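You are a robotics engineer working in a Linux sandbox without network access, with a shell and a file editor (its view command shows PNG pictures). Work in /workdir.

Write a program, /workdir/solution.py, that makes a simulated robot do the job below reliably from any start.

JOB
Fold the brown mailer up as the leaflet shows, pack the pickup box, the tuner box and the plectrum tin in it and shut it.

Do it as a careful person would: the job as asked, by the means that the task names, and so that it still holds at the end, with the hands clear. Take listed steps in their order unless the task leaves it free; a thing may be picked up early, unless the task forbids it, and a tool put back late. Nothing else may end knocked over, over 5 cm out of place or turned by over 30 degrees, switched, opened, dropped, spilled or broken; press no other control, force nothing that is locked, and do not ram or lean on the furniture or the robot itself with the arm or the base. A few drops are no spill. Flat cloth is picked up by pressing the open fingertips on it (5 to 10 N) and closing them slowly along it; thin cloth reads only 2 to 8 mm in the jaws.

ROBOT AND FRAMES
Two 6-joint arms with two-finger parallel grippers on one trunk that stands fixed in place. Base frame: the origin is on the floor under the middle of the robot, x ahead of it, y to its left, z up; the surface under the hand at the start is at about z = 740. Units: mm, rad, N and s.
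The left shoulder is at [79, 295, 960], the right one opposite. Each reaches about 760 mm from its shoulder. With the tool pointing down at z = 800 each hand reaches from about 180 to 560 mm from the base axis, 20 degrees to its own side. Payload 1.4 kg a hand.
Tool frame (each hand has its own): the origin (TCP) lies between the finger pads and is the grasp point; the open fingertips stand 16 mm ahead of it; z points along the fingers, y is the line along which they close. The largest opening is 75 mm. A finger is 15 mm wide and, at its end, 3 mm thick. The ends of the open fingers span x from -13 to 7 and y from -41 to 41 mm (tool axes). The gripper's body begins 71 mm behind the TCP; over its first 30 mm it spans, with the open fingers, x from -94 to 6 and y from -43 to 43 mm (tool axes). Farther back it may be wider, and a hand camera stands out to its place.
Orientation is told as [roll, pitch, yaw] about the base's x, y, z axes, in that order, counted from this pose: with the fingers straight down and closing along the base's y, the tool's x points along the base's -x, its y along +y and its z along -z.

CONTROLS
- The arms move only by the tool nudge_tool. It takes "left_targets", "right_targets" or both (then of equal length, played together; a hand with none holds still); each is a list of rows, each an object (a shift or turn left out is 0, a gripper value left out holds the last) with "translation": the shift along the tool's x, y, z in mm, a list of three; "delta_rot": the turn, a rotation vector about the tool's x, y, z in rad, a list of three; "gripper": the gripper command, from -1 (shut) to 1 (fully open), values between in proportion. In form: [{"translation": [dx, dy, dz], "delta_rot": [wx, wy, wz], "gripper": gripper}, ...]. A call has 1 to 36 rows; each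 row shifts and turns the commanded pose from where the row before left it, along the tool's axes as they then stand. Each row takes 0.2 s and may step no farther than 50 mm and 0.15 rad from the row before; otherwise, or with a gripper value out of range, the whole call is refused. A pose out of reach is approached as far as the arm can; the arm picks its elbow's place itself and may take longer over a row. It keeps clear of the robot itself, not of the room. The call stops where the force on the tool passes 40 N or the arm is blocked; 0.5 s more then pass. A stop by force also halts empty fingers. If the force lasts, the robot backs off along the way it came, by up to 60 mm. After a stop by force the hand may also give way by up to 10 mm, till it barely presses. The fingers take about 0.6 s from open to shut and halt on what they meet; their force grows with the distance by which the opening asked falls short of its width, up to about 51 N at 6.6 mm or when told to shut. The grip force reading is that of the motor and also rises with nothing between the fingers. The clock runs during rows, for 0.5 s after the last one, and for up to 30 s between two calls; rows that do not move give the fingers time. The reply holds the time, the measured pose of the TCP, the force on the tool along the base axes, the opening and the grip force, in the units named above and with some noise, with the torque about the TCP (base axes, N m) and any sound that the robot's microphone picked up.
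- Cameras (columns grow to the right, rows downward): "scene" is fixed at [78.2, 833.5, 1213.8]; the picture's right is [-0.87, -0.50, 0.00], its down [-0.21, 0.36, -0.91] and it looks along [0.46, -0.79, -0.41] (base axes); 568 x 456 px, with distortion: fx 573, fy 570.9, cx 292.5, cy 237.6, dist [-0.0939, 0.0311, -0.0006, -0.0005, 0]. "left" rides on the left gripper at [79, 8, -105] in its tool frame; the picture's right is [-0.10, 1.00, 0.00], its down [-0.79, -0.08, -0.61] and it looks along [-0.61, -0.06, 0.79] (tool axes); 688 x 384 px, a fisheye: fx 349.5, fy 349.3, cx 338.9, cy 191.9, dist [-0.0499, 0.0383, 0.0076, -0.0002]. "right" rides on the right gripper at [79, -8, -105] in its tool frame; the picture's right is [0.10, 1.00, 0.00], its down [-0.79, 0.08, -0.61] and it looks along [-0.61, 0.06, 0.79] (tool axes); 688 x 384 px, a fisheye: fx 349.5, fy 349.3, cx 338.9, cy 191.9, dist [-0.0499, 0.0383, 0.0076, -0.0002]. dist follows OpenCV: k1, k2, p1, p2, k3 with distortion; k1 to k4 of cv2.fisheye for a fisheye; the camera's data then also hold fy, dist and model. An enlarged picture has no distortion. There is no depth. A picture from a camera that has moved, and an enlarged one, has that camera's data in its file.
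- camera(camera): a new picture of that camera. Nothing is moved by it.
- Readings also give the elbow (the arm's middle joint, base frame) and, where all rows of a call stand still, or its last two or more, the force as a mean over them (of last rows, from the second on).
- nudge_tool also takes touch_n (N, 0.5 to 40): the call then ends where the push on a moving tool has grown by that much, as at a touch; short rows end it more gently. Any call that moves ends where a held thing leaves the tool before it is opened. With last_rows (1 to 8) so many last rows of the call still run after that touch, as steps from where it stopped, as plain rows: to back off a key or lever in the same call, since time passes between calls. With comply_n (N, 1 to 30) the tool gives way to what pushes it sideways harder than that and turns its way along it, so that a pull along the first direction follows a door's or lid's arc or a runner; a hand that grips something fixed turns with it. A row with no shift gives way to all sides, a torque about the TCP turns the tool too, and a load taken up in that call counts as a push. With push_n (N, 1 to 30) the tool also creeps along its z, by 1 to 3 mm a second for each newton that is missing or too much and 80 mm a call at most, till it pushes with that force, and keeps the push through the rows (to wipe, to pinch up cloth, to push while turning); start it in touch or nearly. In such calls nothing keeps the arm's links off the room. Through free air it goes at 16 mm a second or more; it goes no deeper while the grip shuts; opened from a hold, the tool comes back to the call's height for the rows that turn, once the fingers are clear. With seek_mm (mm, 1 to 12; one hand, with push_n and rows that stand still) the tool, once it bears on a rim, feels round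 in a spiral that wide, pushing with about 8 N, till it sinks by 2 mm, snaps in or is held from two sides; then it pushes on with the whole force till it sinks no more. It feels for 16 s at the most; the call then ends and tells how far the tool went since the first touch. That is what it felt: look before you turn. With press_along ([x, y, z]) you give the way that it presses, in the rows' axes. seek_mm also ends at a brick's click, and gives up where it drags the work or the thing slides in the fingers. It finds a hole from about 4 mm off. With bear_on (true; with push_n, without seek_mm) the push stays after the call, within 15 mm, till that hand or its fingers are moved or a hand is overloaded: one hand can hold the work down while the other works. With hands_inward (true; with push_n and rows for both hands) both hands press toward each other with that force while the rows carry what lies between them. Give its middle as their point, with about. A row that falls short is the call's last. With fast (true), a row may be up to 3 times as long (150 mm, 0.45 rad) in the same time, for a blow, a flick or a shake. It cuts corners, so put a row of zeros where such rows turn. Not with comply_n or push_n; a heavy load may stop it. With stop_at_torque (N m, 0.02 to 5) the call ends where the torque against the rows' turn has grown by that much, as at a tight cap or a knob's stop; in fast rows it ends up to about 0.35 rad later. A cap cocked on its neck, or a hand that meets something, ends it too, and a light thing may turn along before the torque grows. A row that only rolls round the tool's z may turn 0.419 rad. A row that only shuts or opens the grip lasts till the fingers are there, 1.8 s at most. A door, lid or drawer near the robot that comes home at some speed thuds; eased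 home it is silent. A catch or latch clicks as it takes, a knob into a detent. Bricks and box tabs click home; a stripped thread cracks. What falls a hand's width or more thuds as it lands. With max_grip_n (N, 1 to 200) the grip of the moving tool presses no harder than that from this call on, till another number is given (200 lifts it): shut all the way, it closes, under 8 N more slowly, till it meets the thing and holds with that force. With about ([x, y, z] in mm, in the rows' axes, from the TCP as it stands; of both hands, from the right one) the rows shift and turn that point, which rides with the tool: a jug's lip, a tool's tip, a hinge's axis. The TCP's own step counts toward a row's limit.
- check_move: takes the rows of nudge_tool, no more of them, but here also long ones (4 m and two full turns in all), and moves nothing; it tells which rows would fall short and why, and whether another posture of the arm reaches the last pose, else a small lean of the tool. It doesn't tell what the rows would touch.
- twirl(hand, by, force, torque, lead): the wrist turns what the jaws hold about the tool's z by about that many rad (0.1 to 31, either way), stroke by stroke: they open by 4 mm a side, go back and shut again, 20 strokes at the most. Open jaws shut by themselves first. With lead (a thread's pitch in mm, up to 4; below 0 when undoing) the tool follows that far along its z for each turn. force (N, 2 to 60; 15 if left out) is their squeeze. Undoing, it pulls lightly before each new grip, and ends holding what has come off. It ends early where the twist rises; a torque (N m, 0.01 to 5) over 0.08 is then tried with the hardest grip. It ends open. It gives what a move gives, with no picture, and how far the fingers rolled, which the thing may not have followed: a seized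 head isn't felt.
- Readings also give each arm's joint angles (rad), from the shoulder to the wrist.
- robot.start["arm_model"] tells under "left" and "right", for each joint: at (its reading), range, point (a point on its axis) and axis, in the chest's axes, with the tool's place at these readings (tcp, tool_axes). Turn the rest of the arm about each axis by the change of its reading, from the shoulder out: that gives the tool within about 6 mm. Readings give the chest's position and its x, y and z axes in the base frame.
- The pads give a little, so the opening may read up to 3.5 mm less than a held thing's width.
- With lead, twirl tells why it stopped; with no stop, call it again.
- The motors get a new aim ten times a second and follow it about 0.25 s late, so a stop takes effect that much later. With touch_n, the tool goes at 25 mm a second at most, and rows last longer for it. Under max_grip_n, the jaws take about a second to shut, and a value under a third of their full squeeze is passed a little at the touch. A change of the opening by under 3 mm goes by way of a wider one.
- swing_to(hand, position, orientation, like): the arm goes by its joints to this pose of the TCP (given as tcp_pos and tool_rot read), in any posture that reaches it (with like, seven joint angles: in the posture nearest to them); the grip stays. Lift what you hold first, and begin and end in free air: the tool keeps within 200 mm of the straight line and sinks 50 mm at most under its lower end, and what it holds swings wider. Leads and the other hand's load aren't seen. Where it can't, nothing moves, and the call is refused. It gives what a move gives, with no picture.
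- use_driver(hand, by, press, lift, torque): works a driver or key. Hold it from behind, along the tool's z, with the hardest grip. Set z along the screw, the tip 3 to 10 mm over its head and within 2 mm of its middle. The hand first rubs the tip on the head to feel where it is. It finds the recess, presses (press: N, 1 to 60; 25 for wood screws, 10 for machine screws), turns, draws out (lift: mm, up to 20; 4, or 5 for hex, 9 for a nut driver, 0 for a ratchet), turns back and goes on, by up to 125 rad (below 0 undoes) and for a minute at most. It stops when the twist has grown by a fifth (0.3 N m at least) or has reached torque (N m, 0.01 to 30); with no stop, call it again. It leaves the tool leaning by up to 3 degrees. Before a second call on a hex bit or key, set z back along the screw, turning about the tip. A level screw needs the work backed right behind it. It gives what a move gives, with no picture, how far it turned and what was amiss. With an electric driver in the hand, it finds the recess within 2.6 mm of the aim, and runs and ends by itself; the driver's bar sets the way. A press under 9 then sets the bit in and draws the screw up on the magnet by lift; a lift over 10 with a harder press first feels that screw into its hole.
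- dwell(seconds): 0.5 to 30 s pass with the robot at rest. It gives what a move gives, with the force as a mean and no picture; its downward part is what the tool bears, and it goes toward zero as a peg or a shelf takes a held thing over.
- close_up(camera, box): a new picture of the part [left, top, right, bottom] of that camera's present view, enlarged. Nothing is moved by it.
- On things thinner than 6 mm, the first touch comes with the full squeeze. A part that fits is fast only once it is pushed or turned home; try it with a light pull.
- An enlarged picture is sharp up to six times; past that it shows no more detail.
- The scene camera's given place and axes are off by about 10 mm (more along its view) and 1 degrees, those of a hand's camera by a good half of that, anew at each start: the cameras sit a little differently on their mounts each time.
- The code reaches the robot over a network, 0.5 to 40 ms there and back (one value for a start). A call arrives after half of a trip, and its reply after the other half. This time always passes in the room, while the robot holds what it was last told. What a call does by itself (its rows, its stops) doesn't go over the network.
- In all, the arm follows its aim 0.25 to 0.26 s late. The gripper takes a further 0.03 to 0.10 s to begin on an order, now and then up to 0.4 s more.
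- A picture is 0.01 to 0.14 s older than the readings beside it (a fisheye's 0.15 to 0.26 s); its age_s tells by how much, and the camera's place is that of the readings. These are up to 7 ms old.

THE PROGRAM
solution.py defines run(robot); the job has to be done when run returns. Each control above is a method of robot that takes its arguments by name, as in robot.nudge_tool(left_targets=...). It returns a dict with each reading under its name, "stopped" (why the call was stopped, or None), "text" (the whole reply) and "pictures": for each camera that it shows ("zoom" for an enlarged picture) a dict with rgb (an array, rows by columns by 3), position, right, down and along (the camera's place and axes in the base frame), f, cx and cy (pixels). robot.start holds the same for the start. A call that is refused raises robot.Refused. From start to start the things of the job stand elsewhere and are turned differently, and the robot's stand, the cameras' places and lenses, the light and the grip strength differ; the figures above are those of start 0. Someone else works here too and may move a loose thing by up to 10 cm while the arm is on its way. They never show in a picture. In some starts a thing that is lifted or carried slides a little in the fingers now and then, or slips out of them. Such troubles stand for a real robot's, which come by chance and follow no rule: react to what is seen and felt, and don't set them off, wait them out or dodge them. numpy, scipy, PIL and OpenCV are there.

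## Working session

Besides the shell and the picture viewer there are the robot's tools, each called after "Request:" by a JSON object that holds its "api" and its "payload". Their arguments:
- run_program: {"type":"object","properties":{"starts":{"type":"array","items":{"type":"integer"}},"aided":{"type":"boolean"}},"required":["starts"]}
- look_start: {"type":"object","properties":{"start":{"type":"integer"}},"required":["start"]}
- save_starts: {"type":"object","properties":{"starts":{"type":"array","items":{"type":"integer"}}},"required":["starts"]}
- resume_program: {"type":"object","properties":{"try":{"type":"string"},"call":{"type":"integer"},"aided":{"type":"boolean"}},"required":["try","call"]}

Start 0 reads:
time_s: 0.0
left_tcp_pos: [332.4, 212.7, 951.5]
left_tool_rot: [0.0, 0.002, 0.0]
left_ft_force: [0.0, 0.1, -0.6]
left_wrist_torque: [0.01, -0.02, -0.01]
left_grip_width: 75.1
left_grasp_force: 0.1
left_joint angles: [0.269, 0.22, 0.0, 1.693, 1.23, 1.569, 0.271]
left_elbow: [133.9, 281.4, 1219.1]
right_tcp_pos: [326.5, -70.9, 951.1]
right_tool_rot: [-0.002, 0.0, 0.001]
right_ft_force: [0.4, 0.2, -0.3]
right_wrist_torque: [-0.02, -0.01, -0.01]
right_grip_width: 75.1
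right_grasp_force: 0.1
right_joint angles: [0.637, 0.445, 0.0, 1.393, 1.304, 1.573, 0.635]
right_elbow: [166.6, -219.4, 1199.8]
chest position: [-0.0, 0.1, 959.9]
chest axes: [[1.0, 0.0004, 0.0], [-0.0004, 1.0, 0.0], [0.0, 0.0, 1.0]]
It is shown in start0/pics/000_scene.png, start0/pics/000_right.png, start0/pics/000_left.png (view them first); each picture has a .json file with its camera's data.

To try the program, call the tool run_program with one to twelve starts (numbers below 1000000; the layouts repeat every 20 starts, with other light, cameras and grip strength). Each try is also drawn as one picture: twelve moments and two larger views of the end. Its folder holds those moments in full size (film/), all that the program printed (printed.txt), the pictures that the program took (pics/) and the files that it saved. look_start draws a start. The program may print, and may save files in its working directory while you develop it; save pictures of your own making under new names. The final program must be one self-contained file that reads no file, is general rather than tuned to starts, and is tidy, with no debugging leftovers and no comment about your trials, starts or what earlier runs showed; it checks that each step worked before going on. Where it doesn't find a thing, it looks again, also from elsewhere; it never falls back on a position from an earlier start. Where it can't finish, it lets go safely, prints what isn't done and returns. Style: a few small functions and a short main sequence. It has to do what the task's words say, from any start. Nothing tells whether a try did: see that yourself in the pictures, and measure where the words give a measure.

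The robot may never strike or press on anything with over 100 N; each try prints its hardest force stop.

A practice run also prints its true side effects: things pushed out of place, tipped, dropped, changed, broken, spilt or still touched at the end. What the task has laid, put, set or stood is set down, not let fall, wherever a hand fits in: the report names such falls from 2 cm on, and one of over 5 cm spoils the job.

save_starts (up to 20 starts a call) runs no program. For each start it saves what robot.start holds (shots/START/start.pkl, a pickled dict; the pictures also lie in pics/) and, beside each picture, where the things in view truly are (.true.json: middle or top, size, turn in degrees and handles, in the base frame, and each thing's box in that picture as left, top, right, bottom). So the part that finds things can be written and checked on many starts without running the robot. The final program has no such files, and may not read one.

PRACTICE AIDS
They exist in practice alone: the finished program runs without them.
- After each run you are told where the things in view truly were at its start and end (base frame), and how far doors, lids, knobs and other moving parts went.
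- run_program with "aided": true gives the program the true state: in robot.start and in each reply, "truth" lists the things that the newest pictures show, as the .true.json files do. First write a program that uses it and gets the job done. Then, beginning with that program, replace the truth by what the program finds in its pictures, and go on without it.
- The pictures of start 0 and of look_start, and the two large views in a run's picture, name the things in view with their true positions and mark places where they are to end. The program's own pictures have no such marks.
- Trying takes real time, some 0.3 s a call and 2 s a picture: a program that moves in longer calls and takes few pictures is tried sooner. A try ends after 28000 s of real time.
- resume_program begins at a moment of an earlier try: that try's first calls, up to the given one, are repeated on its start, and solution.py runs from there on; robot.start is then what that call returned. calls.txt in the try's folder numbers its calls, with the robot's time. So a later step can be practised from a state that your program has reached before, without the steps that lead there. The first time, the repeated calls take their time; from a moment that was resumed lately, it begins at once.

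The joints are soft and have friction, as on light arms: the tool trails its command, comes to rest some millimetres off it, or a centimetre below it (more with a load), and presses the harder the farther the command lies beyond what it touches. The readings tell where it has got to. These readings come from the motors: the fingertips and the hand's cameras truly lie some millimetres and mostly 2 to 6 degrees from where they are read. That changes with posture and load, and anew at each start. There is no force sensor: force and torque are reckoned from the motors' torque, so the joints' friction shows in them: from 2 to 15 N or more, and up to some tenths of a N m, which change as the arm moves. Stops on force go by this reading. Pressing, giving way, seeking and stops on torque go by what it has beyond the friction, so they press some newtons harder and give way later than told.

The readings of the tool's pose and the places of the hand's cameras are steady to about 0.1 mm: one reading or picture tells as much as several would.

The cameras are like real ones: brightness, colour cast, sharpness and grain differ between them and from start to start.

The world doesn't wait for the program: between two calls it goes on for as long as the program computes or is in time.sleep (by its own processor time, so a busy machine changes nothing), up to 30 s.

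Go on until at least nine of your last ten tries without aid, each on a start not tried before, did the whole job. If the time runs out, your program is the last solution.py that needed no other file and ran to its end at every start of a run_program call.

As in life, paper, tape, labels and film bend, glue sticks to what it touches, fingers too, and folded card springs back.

```bash
cd /workdir; ls -laR . | head -50; cat start0/pics/*.json; nproc; free -g; python3 -c "import cv2, scipy, numpy; print(cv2.__version__, scipy.__version__, numpy.__version__)"
```

```text
.:
total 16
drwxr-xr-x  4 agent agent 4096 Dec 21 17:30 .
drwxr-xr-x 22 root  root  4096 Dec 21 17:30 ..
drwxr-xr-x  2 agent agent 4096 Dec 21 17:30 pics
drwxr-xr-x  3 agent agent 4096 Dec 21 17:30 start0

./pics:
total 8
drwxr-xr-x 2 agent agent 4096 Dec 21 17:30 .
drwxr-xr-x 4 agent agent 4096 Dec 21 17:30 ..

./start0:
total 12
drwxr-xr-x 3 agent agent 4096 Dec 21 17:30 .
drwxr-xr-x 4 agent agent 4096 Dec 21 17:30 ..
drwxr-xr-x 2 agent agent 4096 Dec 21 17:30 pics

./start0/pics:
total 1044
drwxr-xr-x 2 agent agent   4096 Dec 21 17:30 .
drwxr-xr-x 3 agent agent   4096 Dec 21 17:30 ..
-rw-r--r-- 1 agent agent    273 Jan  1  1970 000_left.json
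-rw-r--r-- 1 agent agent 332551 Jan  1  1970 000_left.png
-rw-r--r-- 1 agent agent    273 Jan  1  1970 000_right.json
-rw-r--r-- 1 agent agent 347095 Jan  1  1970 000_right.png
-rw-r--r-- 1 agent agent    275 Jan  1  1970 000_scene.json
-rw-r--r-- 1 agent agent 362788 Jan  1  1970 000_scene.png
{"position": [253.5, 219.5, 1056.1], "right": [0.0964, 0.9953, -0.0015], "down": [0.7881, -0.0754, 0.6108], "along": [0.6079, -0.06, -0.7918], "f": 349.5, "cx": 338.9, "cy": 191.9, "fy": 349.3, "dist": [-0.0499, 0.0383, 0.0076, -0.0002], "model": "fisheye", "age_s": 0.201}{"position": [246.5, -79.9, 1056.3], "right": [-0.0996, 0.9951, -0.0032], "down": [0.7863, 0.0806, 0.6126], "along": [0.6098, 0.0586, -0.7904], "f": 349.5, "cx": 338.9, "cy": 191.9, "fy": 349.3, "dist": [-0.0499, 0.0383, 0.0076, -0.0002], "model": "fisheye", "age_s": 0.23}{"position": [78.2, 833.5, 1213.8], "right": [-0.8657, -0.5005, 0.0], "down": [-0.2073, 0.3586, -0.9102], "along": [0.4556, -0.788, -0.4142], "f": 573.0, "cx": 292.5, "cy": 237.6, "fy": 570.9, "dist": [-0.0939, 0.0311, -0.0006, -0.0005, 0], "model": "radial", "age_s": 0.036}2
               total        used        free      shared  buff/cache   available
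Mem:               3           0           3           0           0           3
Swap:              0           0           0
4.12.0 1.16.1 2.3.5
```

View /workdir/start0/pics/000_scene.png

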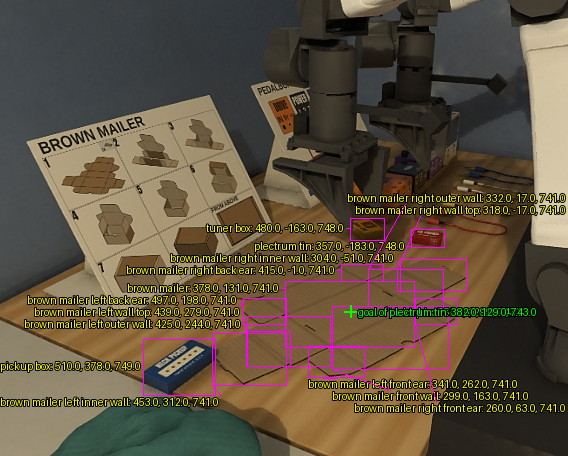

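View /workdir/start0/pics/000_right.png

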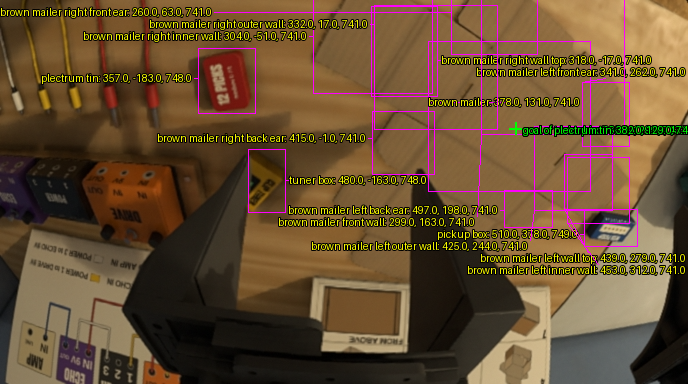

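View /workdir/start0/pics/000_left.png

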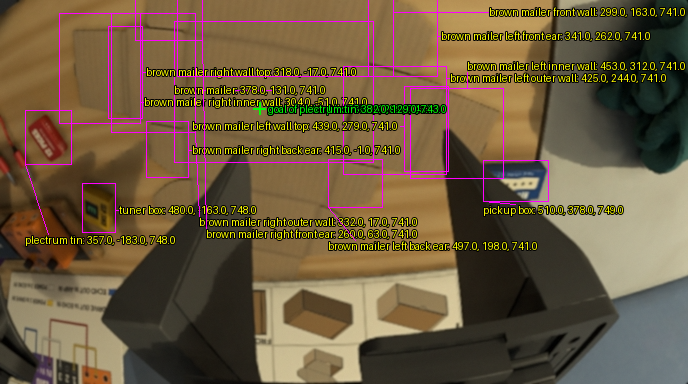

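Request:
{"api": "save_starts", "payload": {"starts": [0,1,2,3,4,5,6,7,8,9,10,11,12,13,14,15,16,17,18,19]}}

```text
shots/0: start.pkl, pics/000_scene.true.json, pics/000_right.true.json, pics/000_left.true.json
shots/1: start.pkl, pics/000_scene.true.json, pics/000_right.true.json, pics/000_left.true.json
shots/2: start.pkl, pics/000_scene.true.json, pics/000_right.true.json, pics/000_left.true.json
shots/3: start.pkl, pics/000_scene.true.json, pics/000_right.true.json, pics/000_left.true.json
shots/4: start.pkl, pics/000_scene.true.json, pics/000_right.true.json, pics/000_left.true.json
shots/5: start.pkl, pics/000_scene.true.json, pics/000_right.true.json, pics/000_left.true.json
shots/6: start.pkl, pics/000_scene.true.json, pics/000_right.true.json, pics/000_left.true.json
shots/7: start.pkl, pics/000_scene.true.json, pics/000_right.true.json, pics/000_left.true.json
shots/8: start.pkl, pics/000_scene.true.json, pics/000_right.true.json, pics/000_left.true.json
shots/9: start.pkl, pics/000_scene.true.json, pics/000_right.true.json, pics/000_left.true.json
shots/10: start.pkl, pics/000_scene.true.json, pics/000_right.true.json, pics/000_left.true.json
shots/11: start.pkl, pics/000_scene.true.json, pics/000_right.true.json, pics/000_left.true.json
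shots/12: start.pkl, pics/000_scene.true.json, pics/000_right.true.json, pics/000_left.true.json
shots/13: start.pkl, pics/000_scene.true.json, pics/000_right.true.json, pics/000_left.true.json
shots/14: start.pkl, pics/000_scene.true.json, pics/000_right.true.json, pics/000_left.true.json
shots/15: start.pkl, pics/000_scene.true.json, pics/000_right.true.json, pics/000_left.true.json
shots/16: start.pkl, pics/000_scene.true.json, pics/000_right.true.json, pics/000_left.true.json
shots/17: start.pkl, pics/000_scene.true.json, pics/000_right.true.json, pics/000_left.true.json
shots/18: start.pkl, pics/000_scene.true.json, pics/000_right.true.json, pics/000_left.true.json
shots/19: start.pkl, pics/000_scene.true.json, pics/000_right.true.json, pics/000_left.true.json
```

```bash
cd /workdir; cat > solution.py <<'EOF'
from PIL import Image
def run(robot):
    print({k:v for k,v in robot.start.items() if k!='pictures'})
    for i,box in enumerate([[20,90,280,320],[25,120,150,220],[110,100,235,200],[60,180,185,280],[150,160,275,260],[90,230,215,330],[200,240,480,400]]):
        r=robot.close_up(camera="scene",box=box)
        print(r['text'])
        Image.fromarray(r['pictures']['zoom']['rgb']).save(f'z{i}.png')
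    print([a for a in dir(robot) if not a.startswith('_')])
EOF
```

```text
(no output)
```

Request:
{"api": "run_program", "payload": {"starts": [0], "aided": true}}

```text
start 0: the program ran to its end; ended at 1 s after 7 calls; force stops 0; side effects: none; picture: runs/002_start0/film.png
truly, at the start (base frame, mm): brown mailer middle [378.0, 131.0, 741.0], turned -112.0 degrees; pickup box middle [510.0, 378.0, 749.0], turned -94.0 degrees; brown mailer inside top [382.0, 129.0, 743.0], turned -112.0 degrees; tuner box middle [480.0, -163.0, 748.0], turned -37.0 degrees; plectrum tin middle [357.0, -183.0, 748.0], turned -171.0 degrees; brown mailer right inner wall middle [304.0, -51.0, 741.0], turned to -0.0 degrees (shut 90.0, open 0.0); brown mailer left front ear middle [341.0, 262.0, 741.0], turned to -0.0 degrees (shut 90.0, open 0.0); brown mailer right wall top middle [318.0, -17.0, 741.0], turned to -0.0 degrees (shut 90.0, open 0.0); brown mailer front wall middle [299.0, 163.0, 741.0], turned to 0.0 degrees (shut 90.0, open 0.0); brown mailer right outer wall middle [332.0, 17.0, 741.0], turned to 0.0 degrees (shut 90.0, open 0.0); brown mailer left outer wall middle [425.0, 244.0, 741.0], turned to -0.0 degrees (shut 90.0, open 0.0); brown mailer right back ear middle [415.0, -1.0, 741.0], turned to 0.0 degrees (shut 90.0, open 0.0); brown mailer left wall top middle [439.0, 279.0, 741.0], turned to -0.0 degrees (shut 90.0, open 0.0); brown mailer right front ear middle [260.0, 63.0, 741.0], turned to -0.0 degrees (shut 90.0, open 0.0); brown mailer left inner wall middle [453.0, 312.0, 741.0], turned to -0.0 degrees (shut 90.0, open 0.0); brown mailer left back ear middle [497.0, 198.0, 741.0], turned to 0.0 degrees (shut 90.0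, open 0.0)
truly, at the end (base frame, mm): brown mailer middle [378.0, 131.0, 741.0], turned -112.0 degrees; pickup box middle [510.0, 378.0, 749.0], turned -94.0 degrees; brown mailer inside top [382.0, 129.0, 743.0], turned -112.0 degrees; tuner box middle [480.0, -163.0, 748.0], turned -37.0 degrees; plectrum tin middle [357.0, -183.0, 748.0], turned -171.0 degrees; brown mailer right inner wall middle [304.0, -51.0, 741.0], turned to -0.0 degrees (shut 90.0, open 0.0); brown mailer left front ear middle [341.0, 262.0, 741.0], turned to -0.0 degrees (shut 90.0, open 0.0); brown mailer right wall top middle [318.0, -17.0, 741.0], turned to -0.0 degrees (shut 90.0, open 0.0); brown mailer front wall middle [299.0, 163.0, 741.0], turned to 0.0 degrees (shut 90.0, open 0.0); brown mailer right outer wall middle [332.0, 17.0, 741.0], turned to 0.0 degrees (shut 90.0, open 0.0); brown mailer left outer wall middle [425.0, 244.0, 741.0], turned to -0.0 degrees (shut 90.0, open 0.0); brown mailer right back ear middle [415.0, -1.0, 741.0], turned to 0.0 degrees (shut 90.0, open 0.0); brown mailer left wall top middle [439.0, 279.0, 741.0], turned to -0.0 degrees (shut 90.0, open 0.0); brown mailer right front ear middle [260.0, 63.0, 741.0], turned to -0.0 degrees (shut 90.0, open 0.0); brown mailer left inner wall middle [453.0, 312.0, 741.0], turned to -0.0 degrees (shut 90.0, open 0.0); brown mailer left back ear middle [497.0, 198.0, 741.0], turned to 0.0 degrees (shut 90.0, open 0.0)
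truly, parts that move: brown mailer right inner wall turns from 90 (shut) to 0 (open) degrees: -0 at the start, -0 to -0 on the way, -0 at the end; brown mailer left front ear turns from 90 (shut) to 0 (open) degrees: -0 at the start, -0 to -0 on the way, -0 at the end; brown mailer right wall top turns from 90 (shut) to 0 (open) degrees: -0 at the start, -0 to -0 on the way, -0 at the end; brown mailer front wall turns from 90 (shut) to 0 (open) degrees: 0 at the start, 0 to 0 on the way, 0 at the end; brown mailer right outer wall turns from 90 (shut) to 0 (open) degrees: 0 at the start, 0 to 0 on the way, 0 at the end; brown mailer left outer wall turns from 90 (shut) to 0 (open) degrees: -0 at the start, -0 to -0 on the way, -0 at the end; brown mailer right back ear turns from 90 (shut) to 0 (open) degrees: 0 at the start, 0 to 0 on the way, 0 at the end; brown mailer left wall top turns from 90 (shut) to 0 (open) degrees: -0 at the start, -0 to -0 on the way, -0 at the end
wn mailer right front ear', 'centre': [260.0, 63.0, 741.0], 'handles': [[257.0, 46.0, 741.0]], 'moves': 'turns', 'axis': [-0.93, 0.38, 0.0], 'pivot': [266.0, 85.0, 741.0], 'now': -0.0, 'shut_open': [90.0, 0.0]}, {'name': 'brown mailer left inner wall', 'centre': [453.0, 312.0, 741.0], 'handles': [[462.0, 336.0, 741.0]], 'moves': 'turns', 'axis': [0.93, -0.38, 0.0], 'pivot': [440.0, 282.0, 741.0], 'now': -0.0, 'shut_open': [90.0, 0.0]}, {'name': 'brown mailer left back ear', 'centre': [497.0, 198.0, 741.0], 'handles': [[500.0, 215.0, 741.0]], 'moves': 'turns', 'axis': [0.93, -0.38, 0.0], 'pivot': [490.0, 176.0, 741.0], 'now': 0.0, 'shut_open': [90.0, 0.0]}], 'arm_model': {'left': {'at': [0.2693, 0.22044, 0.0, 1.69297, 1.22976, 1.56992, 0.26983], 'range': [[-2.58309, 3.01942], [-1.53589, 2.05949],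 [0.0, 0.0], [0.03491, 3.05433], [-1.53589, 1.53589], [0.03491, 3.10669], [-2.05949, 2.05949]], 'point': [[60.0, 300.0, -40.9], [79.3, 294.7, 0.0], [79.3, 294.7, 0.0], [134.9, 279.3, 257.6], [376.8, 212.5, 231.8], [414.7, 202.1, 157.8], [376.6, 212.6, 122.5]], 'axis': [[0.0, 0.0, -1.0], [0.2661, 0.9639, 0.0], [0.0, 0.0, 0.0], [0.2661, 0.9639, 0.0], [0.2661, 0.9639, 0.0], [0.9639, -0.2661, -0.0015], [0.0017, 0.0004, 1.0]], 'slides': [False, False, False, False, False, False, False], 'tcp': [332.4, 212.5, -8.4], 'tool_axes': [[-1.0, -0.0004, 0.0017], [-0.0004, 1.0, -0.0004], [-0.0017, -0.0004, -1.0]]}, 'right': {'at': [0.6367, 0.44541, 0.0, 1.39242, 1.30411, 1.57272, 0.6353], 'range': [[-2.58309, 3.01942], [-1.53589, 2.05949], [0.0, 0.0], [0.03491, 3.05433], [-1.53589, 1.53589], [0.03491, 3.10669], [-2.05949, 2.05949]], 'point': [[60.0, -300.0, -40.9], [76.1, -288.1, 0.0], [76.1, -288.1, 0.0], [167.5, -220.5, 238.2], [370.3, -70.6, 231.4], [402.0, -47.1, 157.4], [370.3, -70.7, 122.1]], 'axis': [[0.0, 0.0, 1.0], [-0.5945, 0.8041, 0.0], [0.0, 0.0, 0.0], [-0.5945, 0.8041, 0.0], [-0.5945, 0.8041, 0.0], [-0.8041, -0.5945, 0.0005], [0.0008, -0.0019, -1.0]], 'slides': [False, False, False, False, False, False, False], 'tcp': [326.4, -71.0, -8.9], 'tool_axes': [[-1.0, -0.0014, -0.0008], [-0.0014, 1.0, -0.0019], [0.0008, -0.0019, -1.0]]}}}
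1.92 times; it has an f, cx and cy of its own
4.36 times; it has an f, cx and cy of its own
4.43 times; it has an f, cx and cy of its own
4.43 times; it has an f, cx and cy of its own
4.49 times; it has an f, cx and cy of its own
4.45 times; it has an f, cx and cy of its own
2.00 times; it has an f, cx and cy of its own
['Refused', 'start']
```

```bash
cd /workdir; find runs -type f | head -50; cat shots/0/pics/000_scene.true.json; echo; cat runs/002_start0/calls.txt
```

```text
runs/002_start0/z6.png
runs/002_start0/film/01_0s.png
runs/002_start0/film/06_1s.png
runs/002_start0/film/03_0s.png
runs/002_start0/film/08_1s.png
runs/002_start0/film/11_1s.png
runs/002_start0/film/02_0s.png
runs/002_start0/film/00_0s.png
runs/002_start0/film/04_0s.png
runs/002_start0/film/07_1s.png
runs/002_start0/film/10_1s.png
runs/002_start0/film/05_0s.png
runs/002_start0/film/09_1s.png
runs/002_start0/calls.txt
runs/002_start0/solution.py
runs/002_start0/z0.png
runs/002_start0/z3.png
runs/002_start0/z1.png
runs/002_start0/z4.png
runs/002_start0/printed.txt
runs/002_start0/z5.png
runs/002_start0/pics/007_zoom.json
runs/002_start0/pics/004_zoom.png
runs/002_start0/pics/000_scene.png
runs/002_start0/pics/003_zoom.json
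runs/002_start0/pics/005_zoom.png
runs/002_start0/pics/000_left.json
runs/002_start0/pics/000_left.png
runs/002_start0/pics/002_zoom.json
runs/002_start0/pics/000_scene.json
runs/002_start0/pics/007_zoom.png
runs/002_start0/pics/000_right.png
runs/002_start0/pics/001_zoom.png
runs/002_start0/pics/001_zoom.json
runs/002_start0/pics/006_zoom.json
runs/002_start0/pics/006_zoom.png
runs/002_start0/pics/004_zoom.json
runs/002_start0/pics/003_zoom.png
runs/002_start0/pics/002_zoom.png
runs/002_start0/pics/005_zoom.json
runs/002_start0/pics/000_right.json
runs/002_start0/z2.png
runs/002_start0/film.png
{"time_s": 0.0, "things": [{"name": "brown mailer", "centre": [378.0, 131.0, 741.0], "size": [176.0, 103.0, 3.0], "yaw": -112.0, "tilt": 0, "foot_top_z": [740.0, 743.0], "box": [285, 281, 414, 347]}, {"name": "pickup box", "centre": [510.0, 378.0, 749.0], "size": [90.0, 44.0, 18.0], "yaw": -94.0, "tilt": 0, "foot_top_z": [740.0, 758.0], "box": [143, 339, 215, 395]}, {"name": "brown mailer inside", "top": [382.0, 129.0, 743.0], "size": [132.0, 76.0], "yaw": -112.0}, {"name": "tuner box", "centre": [480.0, -163.0, 748.0], "size": [64.0, 46.0, 17.0], "yaw": -37.0, "tilt": 0, "foot_top_z": [740.0, 757.0], "box": [350, 218, 384, 240]}, {"name": "plectrum tin", "centre": [357.0, -183.0, 748.0], "size": [59.0, 39.0, 16.0], "yaw": -171.0, "tilt": 0, "foot_top_z": [740.0, 756.0], "box": [411, 229, 444, 247]}, {"name": "brown mailer right inner wall", "centre": [304.0, -51.0, 741.0], "handles": [[294.0, -75.0, 741.0]], "moves": "turns", "axis": [-0.93, 0.38, 0.0], "pivot": [316.0, -20.0, 741.0], "now": -0.0, "shut_open": [90.0, 0.0], "box": [400, 259, 466, 291]}, {"name": "brown mailer left front ear", "centre": [341.0, 262.0, 741.0], "handles": [[351.0, 276.0, 741.0]], "moves": "turns", "axis":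 [0.93, -0.38, 0.0], "pivot": [331.0, 242.0, 741.0], "now": -0.0, "shut_open": [90.0, 0.0], "box": [308, 346, 364, 377]}, {"name": "brown mailer right wall top", "centre": [318.0, -17.0, 741.0], "moves": "turns", "axis": [-0.93, 0.38, 0.0], "pivot": [319.0, -14.0, 741.0], "now": -0.0, "shut_open": [90.0, 0.0], "box": [397, 269, 443, 291]}, {"name": "brown mailer front wall", "centre": [299.0, 163.0, 741.0], "moves": "turns", "axis": [0.38, 0.93, 0.0], "pivot": [331.0, 150.0, 741.0], "now": 0.0, "shut_open": [90.0, 0.0], "box": [332, 306, 448, 369]}, {"name": "brown mailer right outer wall", "centre": [332.0, 17.0, 741.0], "moves": "turns", "axis": [-0.93, 0.38, 0.0], "pivot": [345.0, 49.0, 741.0], "now": 0.0, "shut_open": [90.0, 0.0], "box": [368, 269, 443, 306]}, {"name": "brown mailer left outer wall", "centre": [425.0, 244.0, 741.0], "moves": "turns", "axis": [0.93, -0.38, 0.0], "pivot": [412.0, 212.0, 741.0], "now": -0.0, "shut_open": [90.0, 0.0], "box": [247, 316, 330, 366]}, {"name": "brown mailer right back ear", "centre": [415.0, -1.0, 741.0], "handles": [[405.0, -15.0, 741.0]], "moves": "turns", "axis": [-0.93, 0.38, 0.0], "pivot": [426.0, 19.0, 741.0], "now": 0.0, "shut_open": [90.0, 0.0], "box": [341, 264, 383, 281]}, {"name": "brown mailer left wall top", "centre": [439.0, 279.0, 741.0], "moves": "turns", "axis": [0.93, -0.38, 0.0], "pivot": [437.0, 275.0, 741.0], "now": -0.0, "shut_open": [90.0, 0.0], "box": [246, 331, 290, 366]}, {"name": "brown mailer right front ear", "centre": [260.0, 63.0, 741.0], "handles": [[257.0, 46.0, 741.0]], "moves": "turns", "axis": [-0.93, 0.38, 0.0], "pivot": [266.0, 85.0, 741.0], "now": -0.0, "shut_open": [90.0, 0.0], "box": [415, 298, 457, 324]}, {"name": "brown mailer left inner wall", "centre": [453.0, 312.0, 741.0], "handles":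 [[462.0, 336.0, 741.0]], "moves": "turns", "axis": [0.93, -0.38, 0.0], "pivot": [440.0, 282.0, 741.0], "now": -0.0, "shut_open": [90.0, 0.0], "box": [212, 333, 286, 385]}, {"name": "brown mailer left back ear", "centre": [497.0, 198.0, 741.0], "handles": [[500.0, 215.0, 741.0]], "moves": "turns", "axis": [0.93, -0.38, 0.0], "pivot": [490.0, 176.0, 741.0], "now": 0.0, "shut_open": [90.0, 0.0], "box": [243, 298, 286, 324]}]}
1 0.1 s close_up
2 0.2 s close_up
3 0.4 s close_up
4 0.6 s close_up
5 0.8 s close_up
6 0.9 s close_up
7 1.1 s close_up
```

View /workdir/runs/002_start0/z0.png

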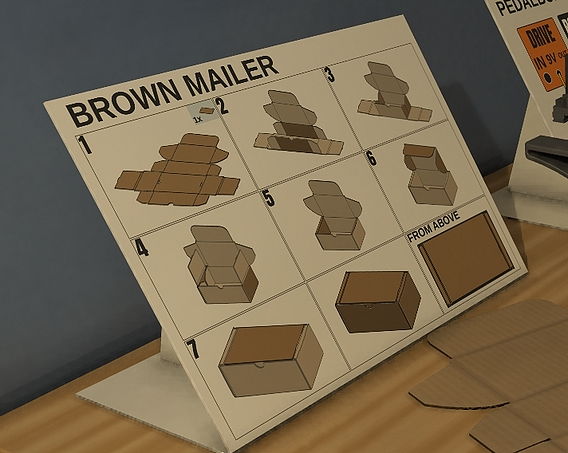

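View /workdir/runs/002_start0/z1.png

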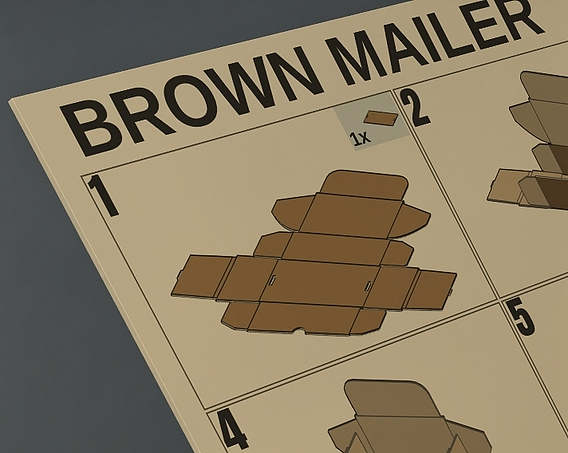

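View /workdir/runs/002_start0/z2.png

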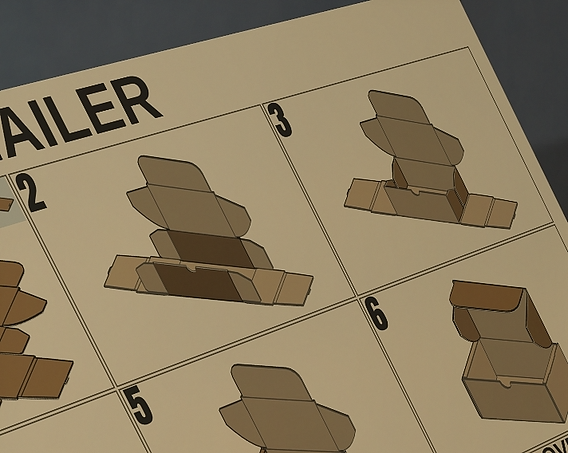

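View /workdir/runs/002_start0/z4.png

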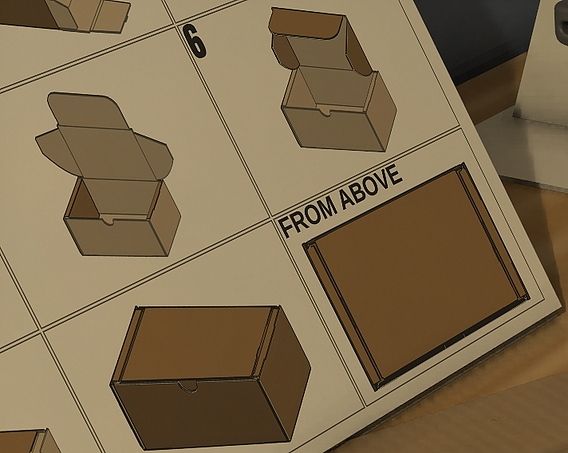

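View /workdir/runs/002_start0/z6.png

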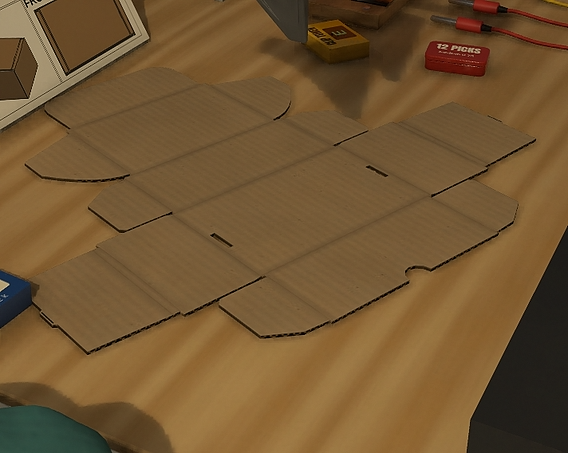

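View /workdir/runs/002_start0/film.png

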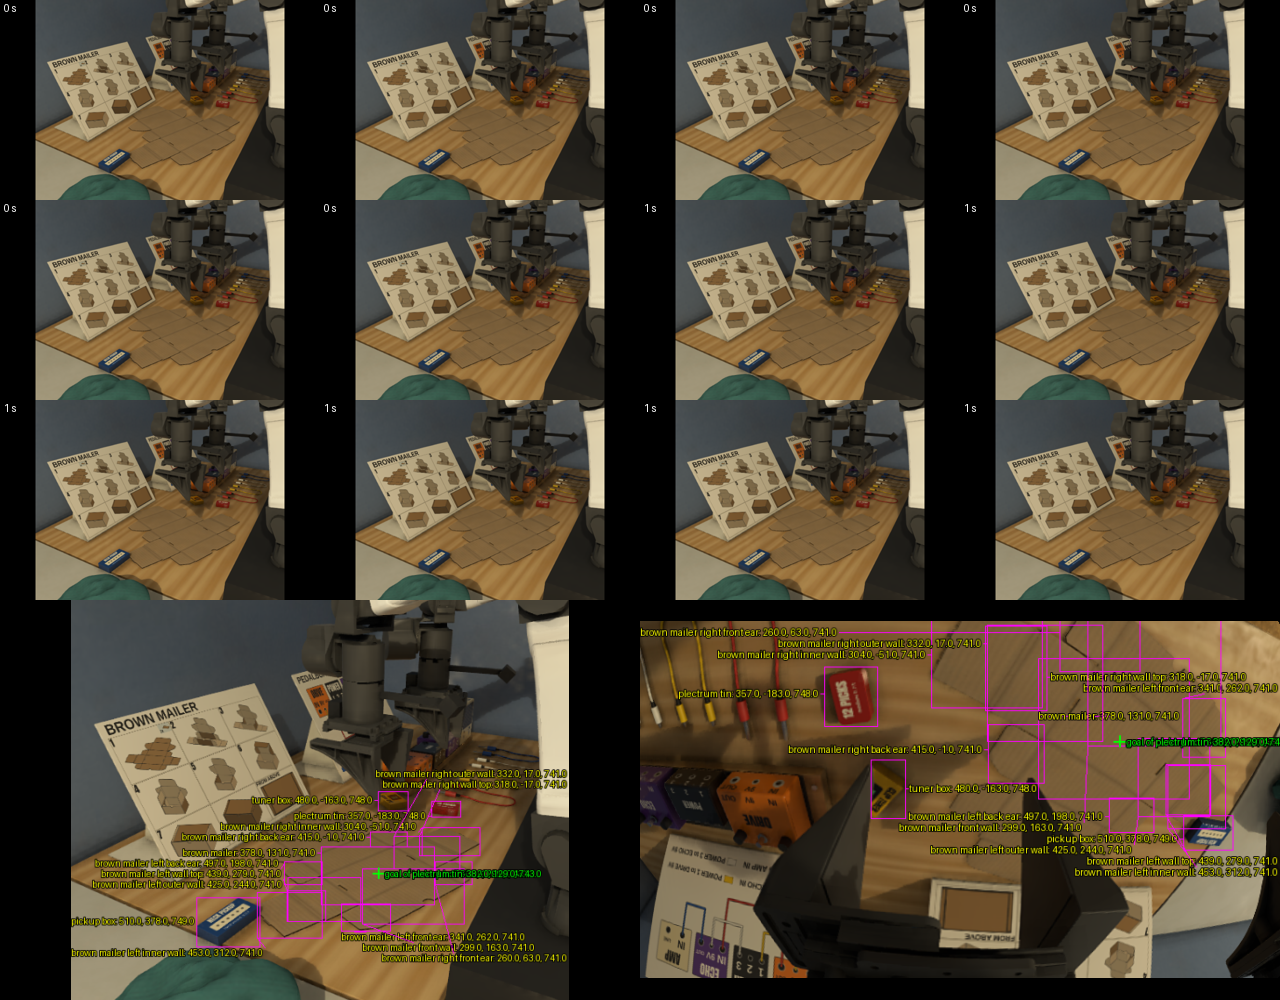

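```bash
cd /workdir; cat > /tmp/a.py <<'EOF'
import json,pickle,numpy as np
from PIL import Image
ims=[]
for s in range(20):
    T={}
    for c in ['scene','left','right']:
        for t in json.load(open(f'shots/{s}/pics/000_{c}.true.json'))['things']:
            T[t['name']]=t
    st=pickle.load(open(f'shots/{s}/start.pkl','rb'))
    print(s,[ (n[:6],T[n]['centre'],T[n]['size'],T[n]['yaw']) for n in ['brown mailer','pickup box','tuner box','plectrum tin'] if n in T])
    print('    ',st['left_tcp_pos'],st['right_tcp_pos'],st['pictures']['scene']['position'],st['pictures']['scene']['along'], st['chest position'] if 'chest position' in st else None, T['brown mailer inside']['size'] if 'brown mailer inside' in T else None)
    ims.append(st['pictures']['scene']['rgb'])
print(st.keys()); print(st['text']); print({k:v for k,v in st['pictures']['left'].items() if k!='rgb'})
print(set(k for s in range(20) for c in ['scene','left','right'] for k in [t['name'] for t in json.load(open(f'shots/{s}/pics/000_{c}.true.json'))['things']]))
for k in range(2):
    rows=[np.hstack(ims[k*10+i*3:k*10+i*3+3]) for i in range(3)]
    Image.fromarray(np.vstack(rows)).save(f'/tmp/all{k}.png')
EOF
python3 /tmp/a.py
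```

```text
0 [('brown ', [378.0, 131.0, 741.0], [176.0, 103.0, 3.0], -112.0), ('pickup', [510.0, 378.0, 749.0], [90.0, 44.0, 18.0], -94.0), ('tuner ', [480.0, -163.0, 748.0], [64.0, 46.0, 17.0], -37.0), ('plectr', [357.0, -183.0, 748.0], [59.0, 39.0, 16.0], -171.0)]
     [332.4, 212.7, 951.5] [326.5, -70.9, 951.1] [  78.2  833.5 1213.8] [ 0.4556 -0.788  -0.4142] [-0.0, 0.1, 959.9] [132.0, 76.0]
1 [('brown ', [295.0, -7.0, 741.0], [176.0, 103.0, 3.0], -94.0), ('pickup', [431.0, 192.0, 749.0], [90.0, 44.0, 18.0], -141.0), ('tuner ', [381.0, -296.0, 748.0], [64.0, 46.0, 17.0], -81.0), ('plectr', [508.0, -230.0, 748.0], [59.0, 39.0, 16.0], -123.0)]
     [256.4, 93.4, 1023.1] [336.4, -207.4, 977.4] [  60.2  641.6 1160. ] [ 0.3292 -0.8341 -0.4426] [0.1, 0.0, 960.1] [132.0, 76.0]
2 [('brown ', [373.0, 4.0, 741.0], [176.0, 103.0, 3.0], -57.0), ('pickup', [605.0, 321.0, 749.0], [90.0, 44.0, 18.0], 54.0), ('tuner ', [588.0, -64.0, 748.0], [64.0, 46.0, 17.0], -172.0), ('plectr', [637.0, -169.0, 748.0], [59.0, 39.0, 16.0], 138.0)]
     [307.4, 127.9, 951.7] [311.8, -118.1, 951.7] [ 235.8  877.8 1161.7] [ 0.223  -0.9102 -0.3489] [0.1, 0.1, 959.9] [132.0, 76.0]
3 [('brown ', [311.0, 18.0, 741.0], [176.0, 103.0, 3.0], -112.0), ('pickup', [516.0, 202.0, 749.0], [90.0, 44.0, 18.0], -166.0), ('tuner ', [367.0, -304.0, 748.0], [64.0, 46.0, 17.0], 29.0), ('plectr', [393.0, -217.0, 748.0], [59.0, 39.0, 16.0], 9.0)]
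     [257.6, 88.9, 1002.7] [287.6, -170.8, 1020.6] [ 263.2  740.2 1051.1] [ 0.1342 -0.9525 -0.2735] [-0.1, -0.0, 960.1] [132.0, 76.0]
4 [('brown ', [350.0, 23.0, 741.0], [176.0, 103.0, 3.0], -88.0), ('pickup', [485.0, 279.0, 749.0], [90.0, 44.0, 18.0], 94.0), ('tuner ', [460.0, -209.0, 748.0], [64.0, 46.0, 17.0], -97.0), ('plectr', [578.0, -170.0, 748.0], [59.0, 39.0, 16.0], 2.0)]
     [256.3, 92.4, 1008.7] [347.1, -189.1, 951.5] [  94.8 -693.  1060.6] [ 0.4261  0.8705 -0.2462] [0.1, -0.2, 960.0] [132.0, 76.0]
5 [('brown ', [351.0, 14.0, 741.0], [176.0, 103.0, 3.0], -78.0), ('pickup', [577.0, 213.0, 749.0], [90.0, 44.0, 18.0], -113.0), ('tuner ', [424.0, -273.0, 748.0], [64.0, 46.0, 17.0], -86.0), ('plectr', [563.0, -224.0, 748.0], [59.0, 39.0, 16.0], 77.0)]
     [322.9, 81.1, 951.6] [280.5, -181.9, 1002.7] [  85.2  683.8 1136.2] [ 0.4655 -0.8016 -0.3751] [0.1, -0.0, 960.0] [132.0, 76.0]
6 [('brown ', [374.0, -3.0, 741.0], [176.0, 103.0, 3.0], -84.0), ('pickup', [516.0, 250.0, 749.0], [90.0, 44.0, 18.0], 51.0), ('tuner ', [513.0, -213.0, 748.0], [64.0, 46.0, 17.0], -7.0), ('plectr', [654.0, -186.0, 748.0], [59.0, 39.0, 16.0], 161.0)]
     [310.6, 124.6, 951.3] [314.6, -541.2, 951.6] [ 349.9  752.  1089.1] [ 0.1344 -0.9374 -0.3214] [0.0, 0.1, 960.0] [132.0, 76.0]
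7 [('brown ', [371.0, -60.0, 741.0], [176.0, 103.0, 3.0], -84.0), ('pickup', [613.0, 226.0, 749.0], [90.0, 44.0, 18.0], -120.0), ('tuner ', [579.0, -242.0, 748.0], [64.0, 46.0, 17.0], -23.0), ('plectr', [673.0, -204.0, 748.0], [59.0, 39.0, 16.0], -109.0)]
     [265.0, 68.6, 993.6] [357.9, -169.3, 951.0] [  34.9 1083.4 1208.9] [ 0.3941 -0.8751 -0.281 ] [-0.2, 0.0, 959.9] [132.0, 76.0]
8 [('brown ', [371.0, 98.0, 741.0], [176.0, 103.0, 3.0], -89.0), ('pickup', [505.0, 267.0, 749.0], [90.0, 44.0, 18.0], -151.0), ('tuner ', [508.0, -139.0, 748.0], [64.0, 46.0, 17.0], -100.0), ('plectr', [597.0, -168.0, 748.0], [59.0, 39.0, 16.0], 74.0)]
     [354.3, 169.6, 952.7] [306.5, -130.6, 951.7] [  19.8  762.2 1151.1] [ 0.5259 -0.7698 -0.3617] [-0.1, -0.1, 960.0] [132.0, 76.0]
9 [('brown ', [267.0, 1.0, 741.0], [176.0, 103.0, 3.0], -107.0), ('pickup', [424.0, 263.0, 749.0], [90.0, 44.0, 18.0], 32.0), ('tuner ', [600.0, -200.0, 748.0], [64.0, 46.0, 17.0], 57.0), ('plectr', [346.0, -235.0, 748.0], [59.0, 39.0, 16.0], 17.0)]
     [315.8, 106.2, 988.1] [341.1, -197.5, 951.2] [ 132.9  857.1 1063.1] [ 0.2455 -0.9445 -0.2182] [0.0, -0.1, 960.1] [132.0, 76.0]
10 [('brown ', [395.0, 80.0, 741.0], [176.0, 103.0, 3.0], -104.0), ('pickup', [557.0, 276.0, 749.0], [90.0, 44.0, 18.0], -118.0), ('tuner ', [462.0, -190.0, 748.0], [64.0, 46.0, 17.0], -165.0), ('plectr', [612.0, -156.0, 748.0], [59.0, 39.0, 16.0], 160.0)]
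     [310.5, 126.2, 951.8] [272.4, -452.4, 976.1] [ 336.3  732.  1250.4] [ 0.1355 -0.8437 -0.5194] [0.0, 0.0, 960.0] [132.0, 76.0]
11 [('brown ', [306.0, 58.0, 741.0], [176.0, 103.0, 3.0], -89.0), ('pickup', [563.0, 291.0, 749.0], [90.0, 44.0, 18.0], -32.0), ('tuner ', [446.0, -137.0, 748.0], [64.0, 46.0, 17.0], -48.0), ('plectr', [472.0, -229.0, 748.0], [59.0, 39.0, 16.0], -157.0)]
     [306.8, 131.7, 952.2] [317.3, -106.2, 952.0] [  65.5  771.7 1139.5] [ 0.3715 -0.8592 -0.3518] [-0.1, 0.0, 960.0] [132.0, 76.0]
12 [('brown ', [317.0, -33.0, 741.0], [176.0, 103.0, 3.0], -92.0), ('pickup', [497.0, 174.0, 749.0], [90.0, 44.0, 18.0], -105.0), ('tuner ', [376.0, -358.0, 748.0], [64.0, 46.0, 17.0], -161.0), ('plectr', [565.0, -305.0, 748.0], [59.0, 39.0, 16.0], -151.0)]
     [266.9, 54.7, 952.1] [302.9, -253.2, 1026.6] [ 106.5 -853.7 1125.7] [ 0.3899  0.8645 -0.3172] [-0.1, 0.1, 960.0] [132.0, 76.0]
13 [('brown ', [351.0, -18.0, 741.0], [176.0, 103.0, 3.0], -121.0), ('pickup', [529.0, 73.0, 749.0], [90.0, 44.0, 18.0], -16.0), ('tuner ', [397.0, -294.0, 748.0], [64.0, 46.0, 17.0], -138.0), ('plectr', [505.0, -309.0, 748.0], [59.0, 39.0, 16.0], 53.0)]
     [326.6, 73.4, 951.2] [269.3, -582.5, 953.7] [ 280.3  637.3 1168.3] [ 0.1191 -0.8963 -0.4271] [-0.1, -0.1, 959.8] [132.0, 76.0]
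14 [('brown ', [406.0, -94.0, 741.0], [176.0, 103.0, 3.0], -76.0), ('pickup', [557.0, 149.0, 749.0], [90.0, 44.0, 18.0], 29.0), ('tuner ', [555.0, -321.0, 748.0], [64.0, 46.0, 17.0], 82.0), ('plectr', [648.0, -288.0, 748.0], [59.0, 39.0, 16.0], -26.0)]
     [272.3, 25.9, 952.2] [290.7, -267.1, 1007.4] [ 205.3 -846.8 1081.7] [ 0.2997  0.9171 -0.2629] [-0.1, -0.1, 960.2] [132.0, 76.0]
15 [('brown ', [315.0, -21.0, 741.0], [176.0, 103.0, 3.0], -71.0), ('pickup', [466.0, 276.0, 749.0], [90.0, 44.0, 18.0], 121.0), ('tuner ', [484.0, -162.0, 748.0], [64.0, 46.0, 17.0], -4.0), ('plectr', [591.0, -224.0, 748.0], [59.0, 39.0, 16.0], -114.0)]
     [323.9, 80.9, 952.0] [340.4, -199.8, 951.3] [ 137.1 -719.6 1255.5] [ 0.3549  0.8182 -0.4523] [-0.1, 0.0, 959.9] [132.0, 76.0]
16 [('brown ', [309.0, 84.0, 741.0], [176.0, 103.0, 3.0], -96.0), ('pickup', [484.0, 276.0, 749.0], [90.0, 44.0, 18.0], -115.0), ('tuner ', [464.0, -130.0, 748.0], [64.0, 46.0, 17.0], 97.0), ('plectr', [571.0, -206.0, 748.0], [59.0, 39.0, 16.0], 114.0)]
     [308.8, 126.0, 951.7] [343.8, -503.4, 950.6] [  -1.6  721.6 1098.1] [ 0.4405 -0.8408 -0.3146] [0.0, -0.2, 960.0] [132.0, 76.0]
17 [('brown ', [281.0, 31.0, 741.0], [176.0, 103.0, 3.0], -97.0), ('pickup', [490.0, 221.0, 749.0], [90.0, 44.0, 18.0], -110.0), ('tuner ', [310.0, -313.0, 748.0], [64.0, 46.0, 17.0], 168.0), ('plectr', [494.0, -205.0, 748.0], [59.0, 39.0, 16.0], 118.0)]
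     [311.0, 125.0, 951.4] [289.0, -165.6, 1012.1] [  11.7  694.4 1071.9] [ 0.3969 -0.8675 -0.2998] [0.0, -0.0, 960.0] [132.0, 76.0]
18 [('brown ', [305.0, -50.0, 741.0], [176.0, 103.0, 3.0], -101.0), ('pickup', [478.0, 164.0, 749.0], [90.0, 44.0, 18.0], 109.0), ('tuner ', [249.0, -350.0, 748.0], [64.0, 46.0, 17.0], -177.0), ('plectr', [537.0, -254.0, 748.0], [59.0, 39.0, 16.0], 71.0)]
     [267.6, 51.7, 951.9] [310.3, -244.5, 1006.8] [  19.5  979.9 1204.2] [ 0.2835 -0.9097 -0.3034] [0.1, -0.1, 960.0] [132.0, 76.0]
19 [('brown ', [289.0, 92.0, 741.0], [176.0, 103.0, 3.0], -102.0), ('pickup', [529.0, 280.0, 749.0], [90.0, 44.0, 18.0], -129.0), ('tuner ', [362.0, -179.0, 748.0], [64.0, 46.0, 17.0], -133.0), ('plectr', [504.0, -155.0, 748.0], [59.0, 39.0, 16.0], -39.0)]
     [367.2, 222.0, 951.3] [348.5, -498.1, 951.5] [  49.9 1092.6 1250.1] [ 0.249  -0.9031 -0.3499] [-0.1, -0.1, 960.0] [132.0, 76.0]
dict_keys(['stopped', 'text', 'time_s', 'left_tcp_pos', 'left_tool_rot', 'left_ft_force', 'left_wrist_torque', 'left_grip_width', 'left_grasp_force', 'left_joint angles', 'left_elbow', 'right_tcp_pos', 'right_tool_rot', 'right_ft_force', 'right_wrist_torque', 'right_grip_width', 'right_grasp_force', 'right_joint angles', 'right_elbow', 'chest position', 'chest axes', 'pictures', 'arm_model'])
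time_s: 0.0
left_tcp_pos: [367.2, 222.0, 951.3]
left_tool_rot: [-0.007, 0.0, 0.002]
left_ft_force: [0.0, 0.2, -0.2]
left_wrist_torque: [0.0, 0.02, 0.01]
left_grip_width: 74.9
left_grasp_force: 0.0
left_joint angles: [0.216, 0.339, 0.0, 1.541, 1.26, 1.566, 0.216]
left_elbow: [165.8, 274.7, 1208.5]
right_tcp_pos: [348.5, -498.1, 951.5]
right_tool_rot: [-0.01, -0.002, 0.0]
right_ft_force: [0.1, 0.5, -0.3]
right_wrist_torque: [-0.03, 0.0, 0.02]
right_grip_width: 75.1
right_grasp_force: 0.0
right_joint angles: [-0.534, 0.443, 0.0, 1.395, 1.297, 1.578, -0.534]
right_elbow: [174.4, -368.2, 1198.3]
chest position: [-0.1, -0.1, 960.0]
chest axes: [[1.0, 0.0, 0.0], [0.0, 1.0, 0.0], [0.0, 0.0, 1.0]]
{'position': array([ 287.4,  229.9, 1056. ]), 'right': array([ 0.0965,  0.9953, -0.0052]), 'down': array([ 0.7864, -0.0731,  0.6134]), 'along': array([ 0.61  , -0.0633, -0.7898]), 'f': 349.5, 'cx': 338.9, 'cy': 191.9, 'fy': 349.3, 'dist': array([-0.0499,  0.0383,  0.0076, -0.0002]), 'model': 'fisheye', 'age_s': 0.217}
{'brown mailer left lid wing', 'brown mailer left back ear', 'brown mailer back wall', 'brown mailer left wall top', 'brown mailer right inner wall', 'brown mailer right outer wall', 'brown mailer left inner wall', 'brown mailer right lid wing', 'red patch lead', 'yellow power lead', 'pickup box', 'yellow plug', 'brown mailer left outer wall', 'red plug', 'brown mailer lid', 'brown mailer inside', 'brown mailer right front ear', 'plectrum tin', 'white plug', 'brown mailer right wall top', 'brown mailer', 'brown mailer right back ear', 'tuner box', 'brown mailer front wall', 'brown mailer left front ear'}
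```

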